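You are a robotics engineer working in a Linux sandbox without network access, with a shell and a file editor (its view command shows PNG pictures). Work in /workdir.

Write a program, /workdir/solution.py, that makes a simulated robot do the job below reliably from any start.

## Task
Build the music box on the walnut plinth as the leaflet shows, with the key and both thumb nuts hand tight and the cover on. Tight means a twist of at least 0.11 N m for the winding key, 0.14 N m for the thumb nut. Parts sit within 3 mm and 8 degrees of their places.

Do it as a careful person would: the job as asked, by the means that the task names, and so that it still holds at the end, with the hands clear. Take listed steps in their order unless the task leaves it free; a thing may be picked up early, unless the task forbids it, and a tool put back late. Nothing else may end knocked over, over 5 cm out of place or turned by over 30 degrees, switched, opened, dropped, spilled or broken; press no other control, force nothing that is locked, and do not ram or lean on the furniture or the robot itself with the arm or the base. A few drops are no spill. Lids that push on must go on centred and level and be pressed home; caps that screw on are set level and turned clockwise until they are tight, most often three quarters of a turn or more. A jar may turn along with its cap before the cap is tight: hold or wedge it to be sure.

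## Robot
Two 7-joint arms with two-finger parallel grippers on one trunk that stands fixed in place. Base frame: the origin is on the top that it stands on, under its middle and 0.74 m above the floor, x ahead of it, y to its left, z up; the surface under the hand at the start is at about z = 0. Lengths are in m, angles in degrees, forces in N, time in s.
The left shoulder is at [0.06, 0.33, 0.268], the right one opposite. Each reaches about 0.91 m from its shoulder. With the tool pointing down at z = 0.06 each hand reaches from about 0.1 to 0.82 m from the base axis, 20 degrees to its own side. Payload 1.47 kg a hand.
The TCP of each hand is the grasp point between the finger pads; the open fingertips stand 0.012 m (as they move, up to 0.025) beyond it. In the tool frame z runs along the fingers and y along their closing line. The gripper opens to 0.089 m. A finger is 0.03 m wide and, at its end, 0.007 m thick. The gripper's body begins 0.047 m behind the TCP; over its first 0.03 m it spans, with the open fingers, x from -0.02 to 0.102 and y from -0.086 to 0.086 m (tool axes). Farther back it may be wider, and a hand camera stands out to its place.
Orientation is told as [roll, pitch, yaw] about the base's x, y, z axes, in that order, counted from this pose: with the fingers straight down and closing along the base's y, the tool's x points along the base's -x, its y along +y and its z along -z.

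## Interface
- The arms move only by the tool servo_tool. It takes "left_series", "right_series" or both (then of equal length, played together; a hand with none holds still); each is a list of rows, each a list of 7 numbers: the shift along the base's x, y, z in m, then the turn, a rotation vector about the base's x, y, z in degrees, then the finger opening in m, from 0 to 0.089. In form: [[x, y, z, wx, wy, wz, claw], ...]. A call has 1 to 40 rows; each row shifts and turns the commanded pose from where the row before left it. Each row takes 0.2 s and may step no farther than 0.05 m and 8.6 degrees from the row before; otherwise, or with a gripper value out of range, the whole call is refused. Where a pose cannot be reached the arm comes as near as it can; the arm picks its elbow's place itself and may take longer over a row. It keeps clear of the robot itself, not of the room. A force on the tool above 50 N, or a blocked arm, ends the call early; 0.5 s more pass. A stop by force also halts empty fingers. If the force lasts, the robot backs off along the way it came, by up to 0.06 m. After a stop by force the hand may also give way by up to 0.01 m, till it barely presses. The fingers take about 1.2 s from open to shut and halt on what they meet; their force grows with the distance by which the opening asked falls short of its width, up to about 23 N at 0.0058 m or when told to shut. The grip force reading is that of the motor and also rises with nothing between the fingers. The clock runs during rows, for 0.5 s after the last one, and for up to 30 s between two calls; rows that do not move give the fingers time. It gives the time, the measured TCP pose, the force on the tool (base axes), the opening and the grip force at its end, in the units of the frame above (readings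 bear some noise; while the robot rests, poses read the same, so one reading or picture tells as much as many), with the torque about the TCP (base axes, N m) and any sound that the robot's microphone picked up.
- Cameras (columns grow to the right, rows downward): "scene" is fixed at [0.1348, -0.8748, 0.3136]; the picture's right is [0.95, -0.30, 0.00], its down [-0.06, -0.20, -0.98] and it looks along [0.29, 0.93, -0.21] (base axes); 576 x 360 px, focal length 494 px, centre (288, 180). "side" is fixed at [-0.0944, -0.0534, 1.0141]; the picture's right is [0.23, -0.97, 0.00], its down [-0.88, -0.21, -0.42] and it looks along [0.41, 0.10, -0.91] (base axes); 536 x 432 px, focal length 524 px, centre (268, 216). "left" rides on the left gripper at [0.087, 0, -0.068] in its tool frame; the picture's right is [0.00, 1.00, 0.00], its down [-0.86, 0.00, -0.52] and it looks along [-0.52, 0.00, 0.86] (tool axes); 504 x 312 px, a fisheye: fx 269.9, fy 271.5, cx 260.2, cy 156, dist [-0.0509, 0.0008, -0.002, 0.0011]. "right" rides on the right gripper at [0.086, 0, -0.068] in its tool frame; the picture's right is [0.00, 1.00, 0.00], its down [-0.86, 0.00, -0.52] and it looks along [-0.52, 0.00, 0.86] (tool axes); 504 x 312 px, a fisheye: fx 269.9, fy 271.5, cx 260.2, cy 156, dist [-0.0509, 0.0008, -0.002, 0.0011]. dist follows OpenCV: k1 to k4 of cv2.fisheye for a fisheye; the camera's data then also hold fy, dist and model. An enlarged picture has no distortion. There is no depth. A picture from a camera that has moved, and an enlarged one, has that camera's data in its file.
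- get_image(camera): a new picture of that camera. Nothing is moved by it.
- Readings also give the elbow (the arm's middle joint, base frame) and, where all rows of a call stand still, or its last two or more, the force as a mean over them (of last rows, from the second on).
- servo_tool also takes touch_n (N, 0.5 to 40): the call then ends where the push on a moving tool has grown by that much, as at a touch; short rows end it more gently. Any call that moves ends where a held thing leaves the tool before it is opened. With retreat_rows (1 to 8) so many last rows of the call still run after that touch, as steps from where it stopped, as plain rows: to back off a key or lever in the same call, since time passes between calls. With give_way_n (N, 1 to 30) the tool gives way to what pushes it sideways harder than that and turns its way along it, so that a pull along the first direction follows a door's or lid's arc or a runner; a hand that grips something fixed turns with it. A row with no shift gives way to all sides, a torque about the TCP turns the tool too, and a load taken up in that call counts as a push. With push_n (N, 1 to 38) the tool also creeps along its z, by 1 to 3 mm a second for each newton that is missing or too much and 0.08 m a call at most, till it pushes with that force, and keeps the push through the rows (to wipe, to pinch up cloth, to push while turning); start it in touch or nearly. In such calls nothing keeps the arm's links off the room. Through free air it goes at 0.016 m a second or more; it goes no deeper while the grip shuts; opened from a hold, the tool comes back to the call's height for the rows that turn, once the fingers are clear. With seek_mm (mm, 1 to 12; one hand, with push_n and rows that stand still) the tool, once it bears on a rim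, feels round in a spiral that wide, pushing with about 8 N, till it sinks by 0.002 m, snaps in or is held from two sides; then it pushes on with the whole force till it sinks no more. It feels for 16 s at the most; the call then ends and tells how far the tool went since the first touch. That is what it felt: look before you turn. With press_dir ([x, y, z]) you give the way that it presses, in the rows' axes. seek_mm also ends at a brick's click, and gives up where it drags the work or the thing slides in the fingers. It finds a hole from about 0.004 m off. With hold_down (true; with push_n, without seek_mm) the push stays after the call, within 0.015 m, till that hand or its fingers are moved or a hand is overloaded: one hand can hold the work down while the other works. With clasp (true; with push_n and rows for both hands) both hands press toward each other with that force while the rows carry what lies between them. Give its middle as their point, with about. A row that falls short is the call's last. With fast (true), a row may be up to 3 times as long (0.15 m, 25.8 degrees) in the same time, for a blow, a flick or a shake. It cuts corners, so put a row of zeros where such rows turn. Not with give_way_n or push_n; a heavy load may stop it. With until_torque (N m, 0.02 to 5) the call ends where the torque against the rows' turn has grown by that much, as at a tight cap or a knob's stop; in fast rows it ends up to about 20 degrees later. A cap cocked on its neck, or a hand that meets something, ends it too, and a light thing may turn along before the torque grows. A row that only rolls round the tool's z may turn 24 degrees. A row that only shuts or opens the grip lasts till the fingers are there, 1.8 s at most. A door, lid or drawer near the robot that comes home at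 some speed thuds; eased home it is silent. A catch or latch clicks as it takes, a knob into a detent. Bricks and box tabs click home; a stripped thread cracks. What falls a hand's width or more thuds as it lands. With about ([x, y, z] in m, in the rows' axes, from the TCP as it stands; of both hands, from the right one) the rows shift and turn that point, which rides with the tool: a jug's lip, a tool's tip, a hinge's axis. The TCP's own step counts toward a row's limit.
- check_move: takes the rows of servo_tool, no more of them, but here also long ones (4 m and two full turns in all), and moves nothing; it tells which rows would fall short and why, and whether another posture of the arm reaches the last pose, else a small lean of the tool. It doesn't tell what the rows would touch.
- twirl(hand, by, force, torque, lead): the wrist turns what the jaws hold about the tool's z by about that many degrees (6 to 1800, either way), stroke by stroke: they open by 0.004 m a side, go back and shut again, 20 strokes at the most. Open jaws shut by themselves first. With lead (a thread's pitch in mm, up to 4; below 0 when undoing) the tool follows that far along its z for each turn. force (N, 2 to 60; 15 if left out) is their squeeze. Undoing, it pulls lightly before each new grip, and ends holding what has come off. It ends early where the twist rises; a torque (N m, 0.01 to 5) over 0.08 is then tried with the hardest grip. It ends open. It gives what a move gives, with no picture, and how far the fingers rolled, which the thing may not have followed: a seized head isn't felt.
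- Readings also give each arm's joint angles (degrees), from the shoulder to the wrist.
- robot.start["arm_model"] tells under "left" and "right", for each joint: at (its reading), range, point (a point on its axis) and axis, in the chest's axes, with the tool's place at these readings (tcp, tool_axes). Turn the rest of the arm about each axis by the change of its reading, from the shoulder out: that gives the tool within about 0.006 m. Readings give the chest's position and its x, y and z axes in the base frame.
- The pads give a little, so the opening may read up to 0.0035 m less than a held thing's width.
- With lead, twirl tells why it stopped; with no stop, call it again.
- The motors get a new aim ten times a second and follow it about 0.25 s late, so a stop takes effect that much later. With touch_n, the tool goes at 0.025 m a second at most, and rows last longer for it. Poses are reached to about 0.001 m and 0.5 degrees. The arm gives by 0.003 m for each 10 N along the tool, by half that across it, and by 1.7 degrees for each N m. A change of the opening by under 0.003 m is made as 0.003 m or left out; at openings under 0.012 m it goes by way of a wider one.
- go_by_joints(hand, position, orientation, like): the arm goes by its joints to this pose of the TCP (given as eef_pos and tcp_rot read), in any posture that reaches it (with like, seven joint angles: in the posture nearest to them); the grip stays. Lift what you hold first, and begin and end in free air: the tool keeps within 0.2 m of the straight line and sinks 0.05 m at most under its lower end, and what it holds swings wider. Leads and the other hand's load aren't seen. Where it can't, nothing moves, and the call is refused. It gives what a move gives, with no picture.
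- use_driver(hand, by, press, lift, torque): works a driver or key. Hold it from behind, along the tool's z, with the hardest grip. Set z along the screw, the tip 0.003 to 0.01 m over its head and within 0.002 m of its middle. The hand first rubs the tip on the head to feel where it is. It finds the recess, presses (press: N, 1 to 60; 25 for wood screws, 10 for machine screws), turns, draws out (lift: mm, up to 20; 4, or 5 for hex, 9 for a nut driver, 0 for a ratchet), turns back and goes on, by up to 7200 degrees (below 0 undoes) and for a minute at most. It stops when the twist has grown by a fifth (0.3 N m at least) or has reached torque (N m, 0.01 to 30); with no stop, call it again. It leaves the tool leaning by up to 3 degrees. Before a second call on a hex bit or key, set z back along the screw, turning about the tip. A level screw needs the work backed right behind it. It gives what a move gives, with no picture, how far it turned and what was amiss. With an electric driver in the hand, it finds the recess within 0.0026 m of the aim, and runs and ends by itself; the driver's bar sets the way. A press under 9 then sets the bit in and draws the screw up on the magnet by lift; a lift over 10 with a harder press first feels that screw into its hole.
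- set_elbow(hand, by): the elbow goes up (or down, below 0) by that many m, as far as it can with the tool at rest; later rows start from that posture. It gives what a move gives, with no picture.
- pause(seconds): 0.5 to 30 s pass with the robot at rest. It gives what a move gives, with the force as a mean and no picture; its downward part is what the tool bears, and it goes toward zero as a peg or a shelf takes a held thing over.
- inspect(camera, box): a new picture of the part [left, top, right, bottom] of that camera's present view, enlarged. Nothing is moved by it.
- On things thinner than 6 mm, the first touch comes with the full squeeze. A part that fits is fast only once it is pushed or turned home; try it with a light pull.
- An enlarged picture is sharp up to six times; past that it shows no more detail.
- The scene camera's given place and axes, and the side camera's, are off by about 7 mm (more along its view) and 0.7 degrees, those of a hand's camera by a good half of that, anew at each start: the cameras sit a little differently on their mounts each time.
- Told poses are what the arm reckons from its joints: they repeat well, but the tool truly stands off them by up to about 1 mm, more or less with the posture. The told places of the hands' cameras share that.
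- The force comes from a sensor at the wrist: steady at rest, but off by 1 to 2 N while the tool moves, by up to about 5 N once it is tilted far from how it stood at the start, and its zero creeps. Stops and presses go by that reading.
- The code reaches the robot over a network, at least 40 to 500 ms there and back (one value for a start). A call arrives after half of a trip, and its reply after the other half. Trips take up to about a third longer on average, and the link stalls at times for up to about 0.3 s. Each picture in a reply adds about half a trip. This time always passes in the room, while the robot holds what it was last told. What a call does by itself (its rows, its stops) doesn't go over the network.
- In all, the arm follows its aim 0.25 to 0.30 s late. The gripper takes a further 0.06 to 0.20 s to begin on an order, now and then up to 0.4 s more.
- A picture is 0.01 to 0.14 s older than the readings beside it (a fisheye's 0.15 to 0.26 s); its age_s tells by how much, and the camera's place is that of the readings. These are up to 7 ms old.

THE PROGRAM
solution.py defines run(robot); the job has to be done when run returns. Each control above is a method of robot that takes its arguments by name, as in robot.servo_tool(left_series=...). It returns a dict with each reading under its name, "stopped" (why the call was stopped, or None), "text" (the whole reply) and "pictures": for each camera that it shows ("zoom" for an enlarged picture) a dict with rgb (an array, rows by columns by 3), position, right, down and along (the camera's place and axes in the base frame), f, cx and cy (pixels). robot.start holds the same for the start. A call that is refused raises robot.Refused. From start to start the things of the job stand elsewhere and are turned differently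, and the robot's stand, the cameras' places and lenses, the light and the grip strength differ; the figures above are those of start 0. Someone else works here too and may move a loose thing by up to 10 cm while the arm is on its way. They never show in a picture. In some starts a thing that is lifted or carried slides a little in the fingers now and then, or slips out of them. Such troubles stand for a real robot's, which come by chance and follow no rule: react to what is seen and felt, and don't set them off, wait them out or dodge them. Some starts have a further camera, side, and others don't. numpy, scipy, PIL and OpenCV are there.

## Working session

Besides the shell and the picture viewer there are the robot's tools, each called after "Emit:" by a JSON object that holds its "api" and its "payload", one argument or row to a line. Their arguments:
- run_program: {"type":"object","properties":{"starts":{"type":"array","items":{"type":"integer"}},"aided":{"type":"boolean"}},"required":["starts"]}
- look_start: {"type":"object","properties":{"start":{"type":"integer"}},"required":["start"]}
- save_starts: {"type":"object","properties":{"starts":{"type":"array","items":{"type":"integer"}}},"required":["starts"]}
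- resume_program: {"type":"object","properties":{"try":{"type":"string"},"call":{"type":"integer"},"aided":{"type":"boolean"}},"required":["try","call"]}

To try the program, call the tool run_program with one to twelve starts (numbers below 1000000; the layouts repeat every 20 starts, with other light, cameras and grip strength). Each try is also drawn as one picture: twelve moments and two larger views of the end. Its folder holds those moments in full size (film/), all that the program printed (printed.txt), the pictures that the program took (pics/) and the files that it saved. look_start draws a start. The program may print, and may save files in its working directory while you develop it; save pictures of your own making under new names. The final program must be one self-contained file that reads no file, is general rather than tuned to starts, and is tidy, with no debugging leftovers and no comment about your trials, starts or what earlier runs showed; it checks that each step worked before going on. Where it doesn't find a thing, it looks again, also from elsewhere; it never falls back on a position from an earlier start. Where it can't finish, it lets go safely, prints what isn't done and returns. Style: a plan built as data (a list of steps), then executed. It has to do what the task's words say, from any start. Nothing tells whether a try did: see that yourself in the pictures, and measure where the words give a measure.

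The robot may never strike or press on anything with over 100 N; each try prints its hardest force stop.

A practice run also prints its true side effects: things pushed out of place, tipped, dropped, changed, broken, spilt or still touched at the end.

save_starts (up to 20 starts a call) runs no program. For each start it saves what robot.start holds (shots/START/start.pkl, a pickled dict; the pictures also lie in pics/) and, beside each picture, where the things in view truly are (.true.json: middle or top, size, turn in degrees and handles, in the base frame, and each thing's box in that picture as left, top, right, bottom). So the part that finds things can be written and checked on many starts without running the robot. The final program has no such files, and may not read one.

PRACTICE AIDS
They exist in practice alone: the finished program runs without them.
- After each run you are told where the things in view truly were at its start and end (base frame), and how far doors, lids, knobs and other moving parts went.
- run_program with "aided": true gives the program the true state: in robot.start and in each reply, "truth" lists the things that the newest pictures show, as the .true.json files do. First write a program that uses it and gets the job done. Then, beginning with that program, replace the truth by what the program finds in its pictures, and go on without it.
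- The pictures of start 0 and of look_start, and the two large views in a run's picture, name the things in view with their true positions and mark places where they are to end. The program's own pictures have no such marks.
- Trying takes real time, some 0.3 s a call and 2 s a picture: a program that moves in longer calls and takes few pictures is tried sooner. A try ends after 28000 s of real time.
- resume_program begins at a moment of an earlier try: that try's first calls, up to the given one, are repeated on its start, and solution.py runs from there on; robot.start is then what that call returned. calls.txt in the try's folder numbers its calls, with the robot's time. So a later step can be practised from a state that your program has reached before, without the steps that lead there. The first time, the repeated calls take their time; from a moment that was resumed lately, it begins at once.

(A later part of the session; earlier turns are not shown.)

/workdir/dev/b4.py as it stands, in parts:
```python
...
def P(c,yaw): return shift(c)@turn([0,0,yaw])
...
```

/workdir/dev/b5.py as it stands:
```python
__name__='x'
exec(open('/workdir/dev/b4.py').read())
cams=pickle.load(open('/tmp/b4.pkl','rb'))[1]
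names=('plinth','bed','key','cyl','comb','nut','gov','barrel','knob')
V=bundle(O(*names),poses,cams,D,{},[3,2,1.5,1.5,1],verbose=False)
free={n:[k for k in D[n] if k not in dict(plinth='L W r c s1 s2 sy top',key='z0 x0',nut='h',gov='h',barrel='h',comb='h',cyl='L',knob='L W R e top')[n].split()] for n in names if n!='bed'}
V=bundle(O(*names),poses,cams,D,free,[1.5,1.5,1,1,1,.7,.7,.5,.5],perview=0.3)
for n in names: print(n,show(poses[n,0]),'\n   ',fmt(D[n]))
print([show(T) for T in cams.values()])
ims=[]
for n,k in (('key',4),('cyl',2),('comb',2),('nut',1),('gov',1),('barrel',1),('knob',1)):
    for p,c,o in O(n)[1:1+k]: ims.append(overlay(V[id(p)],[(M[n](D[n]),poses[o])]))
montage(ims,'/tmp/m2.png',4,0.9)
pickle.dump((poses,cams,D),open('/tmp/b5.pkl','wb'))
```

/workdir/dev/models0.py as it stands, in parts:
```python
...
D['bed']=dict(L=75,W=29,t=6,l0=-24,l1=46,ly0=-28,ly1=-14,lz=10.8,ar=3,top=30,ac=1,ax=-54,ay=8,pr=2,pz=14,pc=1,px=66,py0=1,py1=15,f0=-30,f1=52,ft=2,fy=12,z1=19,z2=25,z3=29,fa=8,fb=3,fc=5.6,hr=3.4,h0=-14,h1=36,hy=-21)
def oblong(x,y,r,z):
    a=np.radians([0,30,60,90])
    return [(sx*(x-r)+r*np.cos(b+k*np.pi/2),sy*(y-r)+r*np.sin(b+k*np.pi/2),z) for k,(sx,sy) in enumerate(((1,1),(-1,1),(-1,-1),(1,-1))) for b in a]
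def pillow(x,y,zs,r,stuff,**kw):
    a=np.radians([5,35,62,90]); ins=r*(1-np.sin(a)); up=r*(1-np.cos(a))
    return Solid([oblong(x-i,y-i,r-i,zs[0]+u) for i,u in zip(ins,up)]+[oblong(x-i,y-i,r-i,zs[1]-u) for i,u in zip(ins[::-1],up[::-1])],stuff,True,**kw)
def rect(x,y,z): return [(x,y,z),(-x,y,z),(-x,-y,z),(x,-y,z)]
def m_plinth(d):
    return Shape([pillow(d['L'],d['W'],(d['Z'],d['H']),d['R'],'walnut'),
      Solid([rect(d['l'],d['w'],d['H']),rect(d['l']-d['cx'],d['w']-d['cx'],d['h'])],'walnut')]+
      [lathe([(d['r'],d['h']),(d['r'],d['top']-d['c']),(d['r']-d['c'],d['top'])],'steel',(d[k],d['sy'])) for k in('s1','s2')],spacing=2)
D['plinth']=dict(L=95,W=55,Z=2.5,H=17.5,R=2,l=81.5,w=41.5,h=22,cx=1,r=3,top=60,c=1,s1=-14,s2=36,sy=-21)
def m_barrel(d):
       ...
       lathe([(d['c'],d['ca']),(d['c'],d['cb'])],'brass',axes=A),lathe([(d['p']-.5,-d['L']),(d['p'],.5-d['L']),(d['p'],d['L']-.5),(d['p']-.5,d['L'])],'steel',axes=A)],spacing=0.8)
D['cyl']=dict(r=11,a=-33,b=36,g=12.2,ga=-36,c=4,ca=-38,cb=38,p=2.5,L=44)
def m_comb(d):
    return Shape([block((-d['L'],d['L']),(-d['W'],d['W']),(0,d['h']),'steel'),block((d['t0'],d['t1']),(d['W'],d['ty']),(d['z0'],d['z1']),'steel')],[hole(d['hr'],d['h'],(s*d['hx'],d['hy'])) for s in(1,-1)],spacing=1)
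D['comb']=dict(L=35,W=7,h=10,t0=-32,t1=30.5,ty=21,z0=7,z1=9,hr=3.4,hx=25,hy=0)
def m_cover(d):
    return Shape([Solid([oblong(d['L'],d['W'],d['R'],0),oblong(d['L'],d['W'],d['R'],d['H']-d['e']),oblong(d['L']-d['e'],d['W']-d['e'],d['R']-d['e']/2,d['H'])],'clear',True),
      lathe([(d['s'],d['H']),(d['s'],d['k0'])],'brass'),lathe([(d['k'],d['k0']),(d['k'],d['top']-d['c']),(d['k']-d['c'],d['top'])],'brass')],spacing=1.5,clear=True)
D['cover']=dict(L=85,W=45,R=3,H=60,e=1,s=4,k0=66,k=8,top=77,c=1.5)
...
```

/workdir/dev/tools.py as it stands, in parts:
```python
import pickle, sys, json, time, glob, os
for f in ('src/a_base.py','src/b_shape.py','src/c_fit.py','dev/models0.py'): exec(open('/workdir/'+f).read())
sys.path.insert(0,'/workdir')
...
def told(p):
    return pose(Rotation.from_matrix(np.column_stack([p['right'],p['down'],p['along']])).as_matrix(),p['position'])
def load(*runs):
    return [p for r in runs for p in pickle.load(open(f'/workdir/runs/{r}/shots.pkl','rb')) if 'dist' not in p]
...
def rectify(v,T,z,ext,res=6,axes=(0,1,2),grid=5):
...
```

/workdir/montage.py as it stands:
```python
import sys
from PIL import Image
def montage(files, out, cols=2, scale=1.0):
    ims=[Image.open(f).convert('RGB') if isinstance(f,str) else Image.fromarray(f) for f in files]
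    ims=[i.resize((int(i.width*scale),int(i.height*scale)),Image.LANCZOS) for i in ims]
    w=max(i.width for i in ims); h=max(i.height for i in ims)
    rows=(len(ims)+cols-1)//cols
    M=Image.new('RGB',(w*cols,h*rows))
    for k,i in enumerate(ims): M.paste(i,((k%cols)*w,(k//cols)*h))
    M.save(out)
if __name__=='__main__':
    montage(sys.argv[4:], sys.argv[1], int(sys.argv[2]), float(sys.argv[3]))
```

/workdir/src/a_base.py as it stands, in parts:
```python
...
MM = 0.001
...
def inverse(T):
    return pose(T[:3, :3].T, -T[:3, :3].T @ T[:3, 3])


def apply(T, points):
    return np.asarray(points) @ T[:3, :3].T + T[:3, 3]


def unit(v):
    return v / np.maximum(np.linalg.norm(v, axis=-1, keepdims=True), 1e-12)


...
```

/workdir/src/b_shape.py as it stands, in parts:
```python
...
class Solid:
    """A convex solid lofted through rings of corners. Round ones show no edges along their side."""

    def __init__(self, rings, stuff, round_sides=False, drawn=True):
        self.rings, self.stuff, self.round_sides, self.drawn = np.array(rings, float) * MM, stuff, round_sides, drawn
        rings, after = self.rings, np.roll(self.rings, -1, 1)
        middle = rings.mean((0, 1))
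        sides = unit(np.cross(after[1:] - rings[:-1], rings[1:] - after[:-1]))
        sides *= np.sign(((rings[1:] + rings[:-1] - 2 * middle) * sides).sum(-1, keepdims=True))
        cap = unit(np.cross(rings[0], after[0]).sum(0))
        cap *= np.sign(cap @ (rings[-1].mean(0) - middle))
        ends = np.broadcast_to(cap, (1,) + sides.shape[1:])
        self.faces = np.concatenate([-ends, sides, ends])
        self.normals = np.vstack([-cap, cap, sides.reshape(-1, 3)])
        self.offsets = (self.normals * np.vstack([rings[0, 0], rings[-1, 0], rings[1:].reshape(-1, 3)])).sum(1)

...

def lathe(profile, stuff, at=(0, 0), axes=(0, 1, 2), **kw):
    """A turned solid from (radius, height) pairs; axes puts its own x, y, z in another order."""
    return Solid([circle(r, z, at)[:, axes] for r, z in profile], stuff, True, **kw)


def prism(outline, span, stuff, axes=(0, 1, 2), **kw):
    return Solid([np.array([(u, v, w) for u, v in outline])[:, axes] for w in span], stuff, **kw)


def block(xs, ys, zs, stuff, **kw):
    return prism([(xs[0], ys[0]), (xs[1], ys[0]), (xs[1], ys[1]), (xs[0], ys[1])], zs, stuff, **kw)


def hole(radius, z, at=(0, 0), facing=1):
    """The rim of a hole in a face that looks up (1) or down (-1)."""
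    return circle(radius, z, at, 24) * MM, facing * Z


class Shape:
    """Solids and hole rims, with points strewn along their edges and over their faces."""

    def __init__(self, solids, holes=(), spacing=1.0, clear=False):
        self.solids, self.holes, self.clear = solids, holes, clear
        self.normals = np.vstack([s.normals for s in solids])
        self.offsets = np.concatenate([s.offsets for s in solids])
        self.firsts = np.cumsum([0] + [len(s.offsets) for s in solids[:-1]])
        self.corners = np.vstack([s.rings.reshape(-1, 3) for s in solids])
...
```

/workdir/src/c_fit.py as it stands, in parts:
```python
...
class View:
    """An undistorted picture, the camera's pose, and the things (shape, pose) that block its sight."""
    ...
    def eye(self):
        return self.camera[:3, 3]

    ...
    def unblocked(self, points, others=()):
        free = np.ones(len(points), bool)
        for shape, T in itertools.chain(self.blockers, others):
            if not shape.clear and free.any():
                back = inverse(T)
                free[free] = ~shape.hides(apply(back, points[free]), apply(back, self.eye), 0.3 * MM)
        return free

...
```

View /tmp/m2.png

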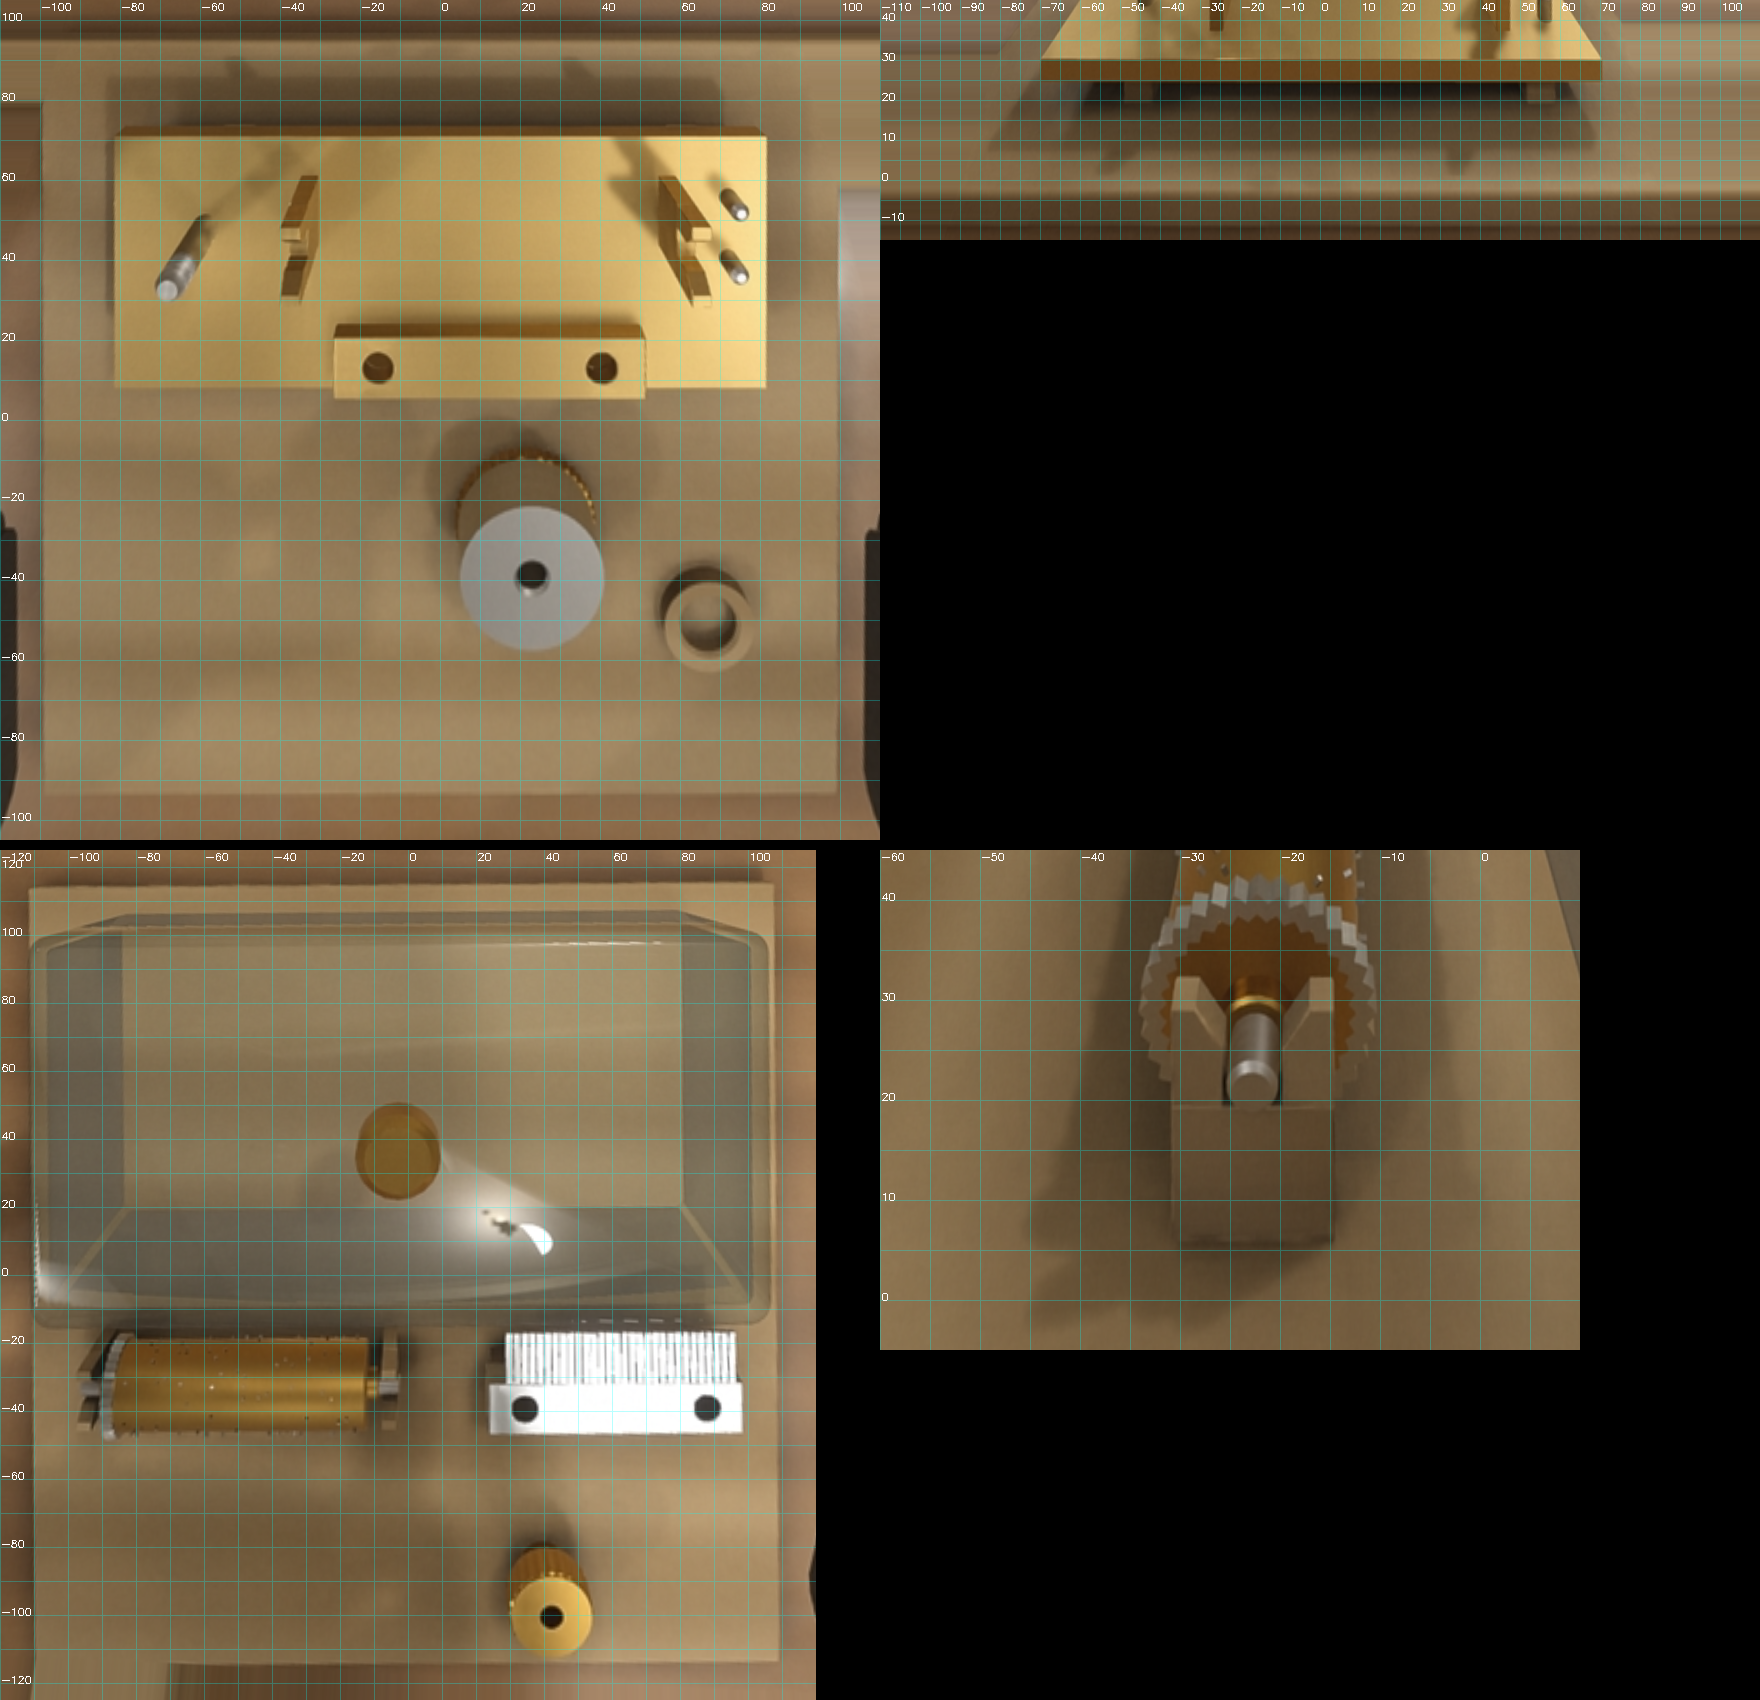

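```bash
cd /workdir; python3 - <<'EOF'
s=open('src/b_shape.py').read()
s=s.replace('''def hole(radius''','''def oblong(x, y, radius, z):
    """A ring of corners round a rectangle of these half sizes, with rounded corners."""
    return [(sx * (x - radius) + radius * np.cos(a), sy * (y - radius) + radius * np.sin(a), z)
            for k, (sx, sy) in enumerate(((1, 1), (-1, 1), (-1, -1), (1, -1)))
            for a in np.radians(90 * k + np.array([0, 30, 60, 90]))]


def pillow(x, y, zs, radius, stuff):
    """A block with all its edges rounded."""
    a = np.radians([5, 35, 62, 90])
    steps = list(zip(radius * (1 - np.sin(a)), radius * (1 - np.cos(a))))
    levels = [(inset, zs[0] + rise) for inset, rise in steps] + [(inset, zs[1] - rise) for inset, rise in steps[::-1]]
    return Solid([oblong(x - inset, y - inset, radius - inset, z) for inset, z in levels], stuff, True)


def hole(radius''')
i=s.index('class Shape:')
s=s[:i]+'''class Hull:
    """The faces of several convex solids."""

    def __init__(self, solids):
        self.normals = np.vstack([s.normals for s in solids])
        self.offsets = np.concatenate([s.offsets for s in solids])
        self.firsts = np.cumsum([0] + [len(s.offsets) for s in solids[:-1]])

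    def distance(self, points):
        """About how far the points are from the solids; below 0 inside them."""
        return np.maximum.reduceat(points @ self.normals.T - self.offsets, self.firsts, axis=1).min(1)

    def hides(self, points, eye, grown=-0.2 * MM):
        """Whether a solid lies between each point and the eye."""
        near = (points @ self.normals.T - (self.offsets + grown)).astype(np.float32)
        far = (eye @ self.normals.T - (self.offsets + grown)).astype(np.float32)
        with np.errstate(divide='ignore', invalid='ignore'):
            t = near / (near - far)
        enter = np.maximum.reduceat(np.where(near > 0, np.where(far > 0, 2, t), 0), self.firsts, axis=1)
        leave = np.minimum.reduceat(np.where(far > 0, t, 1), self.firsts, axis=1)
        return (enter < leave).any(1)


class Shape:
    """Solids and rims, with points strewn along their edges."""

    def __init__(self, solids, rims=(), spacing=1.0):
        self.solids, self.rims = solids, rims
        self.hull, self.opaque = Hull(solids), Hull([s for s in solids if s.stuff != 'clear'])
        self.corners = np.vstack([s.rings.reshape(-1, 3) for s in solids])
        self.middle = (self.corners.min(0) + self.corners.max(0)) / 2
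        self.radius = np.linalg.norm(self.corners - self.middle, axis=1).max()
        a, b, n1, n2, crease = self.edges()
        length = np.linalg.norm(b - a, axis=1)
        counts = np.maximum(1, np.round(length / (spacing * MM))).astype(int)
        self.edge_of = k = np.repeat(np.arange(len(a)), counts)
        self.share = np.concatenate([(np.arange(n) + 0.5) / n for n in counts])
        self.points = a[k] + (b - a)[k] * self.share[:, None]
        self.tangents, self.n1, self.n2, self.crease = unit(b - a)[k], n1[k], n2[k], crease[k]
        self.weights = np.minimum(1, (length / counts)[k] / (spacing * MM))
        behind, before, beside = (self.hull.distance(self.points + 0.1 * MM * d) < 0
                                  for d in (self.n1 - self.n2, self.n2 - self.n1, self.n1 + self.n2))
        self.seam = (behind | before) & ~beside & ((self.n1 * self.n2).sum(1) < 0.3)
        frame = np.vstack([self.corners, self.points])
        self.frame = frame[np.unique(np.round(frame / (2 * MM)), axis=0, return_index=True)[1]]

    def edges(self):
        parts = [s.edges() for s in self.solids]
        for rim, normals in self.rims:
            normals = np.broadcast_to(normals, rim.shape)
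            parts.append((rim, np.roll(rim, -1, 0), normals, normals, np.ones(len(rim), bool)))
        return (np.concatenate(c) for c in zip(*parts))

    def visible(self, eye):
        """Indices of the edge points that an eye at this place sees as creases or as the outline."""
        rays = eye - self.points
        a, b = (rays * self.n1).sum(1) > 0, (rays * self.n2).sum(1) > 0
        seen = np.flatnonzero(np.where(self.crease, a | b, a != b) & ~self.seam)
        return seen[~self.opaque.hides(self.points[seen], eye)]


def gap(a, A, b, B, far=0.03):
    """The room between two shapes at these poses, up to far; below 0 where they cut into each other."""
    room = far
    for one, other, T in ((a, b, inverse(B) @ A), (b, a, inverse(A) @ B)):
        points = apply(T, one.frame)
        points = points[((points > other.corners.min(0) - room) & (points < other.corners.max(0) + room)).all(1)]
        if len(points):
            room = min(room, other.hull.distance(points).min())
    return room
'''
s=s.replace("round_sides=False, drawn=True):","round_sides=False):").replace("self.rings, self.stuff, self.round_sides, self.drawn = np.array(rings, float) * MM, stuff, round_sides, drawn","self.rings, self.stuff, self.round_sides = np.array(rings, float) * MM, stuff, round_sides")
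s=s.replace("axes=(0, 1, 2), **kw):\n    \"\"\"A turned","axes=(0, 1, 2)):\n    \"\"\"A turned").replace("stuff, True, **kw)","stuff, True)").replace("axes=(0, 1, 2), **kw):\n    return Solid([np.array","axes=(0, 1, 2), round_sides=False):\n    return Solid([np.array").replace("for w in span], stuff, **kw)","for w in span], stuff, round_sides)").replace("def block(xs, ys, zs, stuff, **kw)","def block(xs, ys, zs, stuff)").replace("zs, stuff, **kw)","zs, stuff)")
open('src/b_shape.py','w').write(s)
s=open('src/c_fit.py').read()
s=s.replace("if not shape.clear and free.any():","if free.any():").replace("~shape.hides(","~shape.opaque.hides(")
open('src/c_fit.py','w').write(s)
s=open('dev/models0.py').read()
s=s.replace(",clear=True","").replace("def oblong","def oblong0").replace("def pillow","def pillow0")
s=s.replace("Solid([rect(d['l'],d['w'],d['H']),rect(d['l']-d['cx'],d['w']-d['cx'],d['h'])],'walnut')","Solid([rect(d['l'],d['w'],d['H']),rect(d['l'],d['w'],d['h']-d['cz']),rect(d['l']-d['cx'],d['w']-d['cx'],d['h'])],'walnut')")
s=s.replace("Z=2.5,H=17.5,R=2,l=81.5,w=41.5,h=22,cx=1,","Z=3,H=18,R=2.5,l=81,w=41,h=24,cx=2,cz=2,")
s=s.replace("dict(r=11,a=-33,b=36,g=12.2,ga=-36,c=4,ca=-38,cb=38","dict(r=10.8,a=-32,b=35,g=12.3,ga=-35,c=4,ca=-38.2,cb=38.2").replace("t0=-32,t1=30.5,ty=21,z0=7,z1=9","t0=-30,t1=33,ty=21,z0=8.5,z1=9.8")
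open('dev/models0.py','w').write(s)
EOF
sed -i "s/comb='h',cyl='L'/comb='h',cyl='L c'/" dev/b5.py; python3 dev/b5.py | tail -20
cat >> dev/b5.py <<'EOF'
EOF
```

```text
reach 0.0005 rms 0.126 inl 0.62
plinth [299.97 -19.9    0.69] [  0.14  -0.04 -89.97] 
    L=95.00, W=55.00, Z=2.81, H=17.85, R=3.00, l=81.04, w=41.11, h=24.14, cx=2.16, cz=1.98, r=3.00, top=60.00, c=1.00, s1=-14.00, s2=36.00, sy=-21.00
bed [372.96 219.82  17.69] [  0.05   0.06 -89.97] 
    L=75.00, W=29.00, t=6.00, l0=-24.00, l1=46.00, ly0=-28.00, ly1=-14.00, lz=10.80, ar=3.00, top=30.00, ac=1.00, ax=-54.00, ay=8.00, pr=2.00, pz=14.00, pc=1.00, px=66.00, py0=1.00, py1=15.00, f0=-30.00, f1=52.00, ft=2.00, fy=12.00, z1=19.00, z2=25.00, z3=29.00, fa=8.00, fb=3.00, fc=5.60, hr=3.40, h0=-14.00, h1=36.00, hy=-21.00
key [392.72 103.11   9.35] [105.26  -0.13 -14.95] 
    r=6.00, hz=10.09, z0=10.00, x0=2.00, x1=16.19, z1=12.87, x2=16.68, z2=15.23, x3=16.51, z3=21.02, x4=13.58, z4=22.93, z5=19.68, t=2.38, hr=3.89
cyl [ 322.26 -239.59   24.48] [  5.22  -0.15 -86.48] 
    r=10.76, a=-31.97, b=34.54, g=12.35, ga=-35.07, c=4.00, ca=-37.95, cb=37.90, p=2.50, L=44.00
comb [ 322.99 -342.74   16.7 ] [  2.32  -0.1  -86.52] 
    L=34.82, W=6.80, h=10.00, t0=-29.84, t1=32.90, ty=20.68, z0=9.34, z1=9.34, hr=3.56, hx=25.01, hy=0.08
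nut [ 264.25 -328.51    8.66] [-0.05  0.02  7.03] 
    r=6.53, z=7.96, R=11.05, h=18.00, c=-0.00, hr=3.24
gov [163.07 195.91   1.03] [  0.07   0.01 -13.24] 
    a=6.89, b=12.85, z1=10.00, z2=19.23, r=1.50, h=34.00, t=0.97, v=10.91, v0=23.92, v1=32.55
barrel [301.13 198.94   8.87] [ 0.07 -0.15 -2.62] 
    g=16.65, gz=2.98, r=16.56, h=16.00, h1=4.17, h2=3.30, hc=0.60
knob [ 409.2  -279.28    8.59] [  0.12  -0.12 -85.78] 
    L=85.00, W=45.00, R=3.00, H=60.08, e=1.00, s=4.79, k0=66.72, k=8.86, top=77.00, c=1.94
['[-0.27 -0.06  1.62] [ 0.17 -0.49 -0.3 ]', '[-1.47 -2.55  7.3 ] [ 0.06  0.22 -0.22]']
```

```bash
cd /workdir; cat > dev/b9.py <<'EOF'
__name__='x'
exec(open('/workdir/dev/b4.py').read())
poses,cams,D=pickle.load(open('/tmp/b5.pkl','rb'))
def V(name):
    p=[p for p in S if p['name']==name][0]; return View(p,told(p)@cams[p['hand']])
T=P([.32300,-.34274,.01665],-86.52)
ims=[rectify(V('comb_r_-90_-25'),T,-35,(-15,30,-12,22),res=16,axes=(2,0,1)),rectify(V('comb_r_-90_-25'),T,-30,(-15,30,-12,22),res=16,axes=(2,0,1)),
 rectify(V('comb_r_-270_-25'),T,35,(-15,30,-12,22),res=16,axes=(2,0,1)),rectify(V('comb_r_-270_-25'),T,33,(-15,30,-12,22),res=16,axes=(2,0,1))]
montage(ims,'/tmp/m2.png',2,1)
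EOF
time python3 dev/b9.py; python3 montage.py /tmp/m.png 2 1.7 shots/11/pics/000_left.png shots/6/pics/000_left.png shots/17/pics/000_left.png shots/9/pics/000_right.png
```

```text
real	0m1.369s
user	0m1.346s
sys	0m0.164s
```

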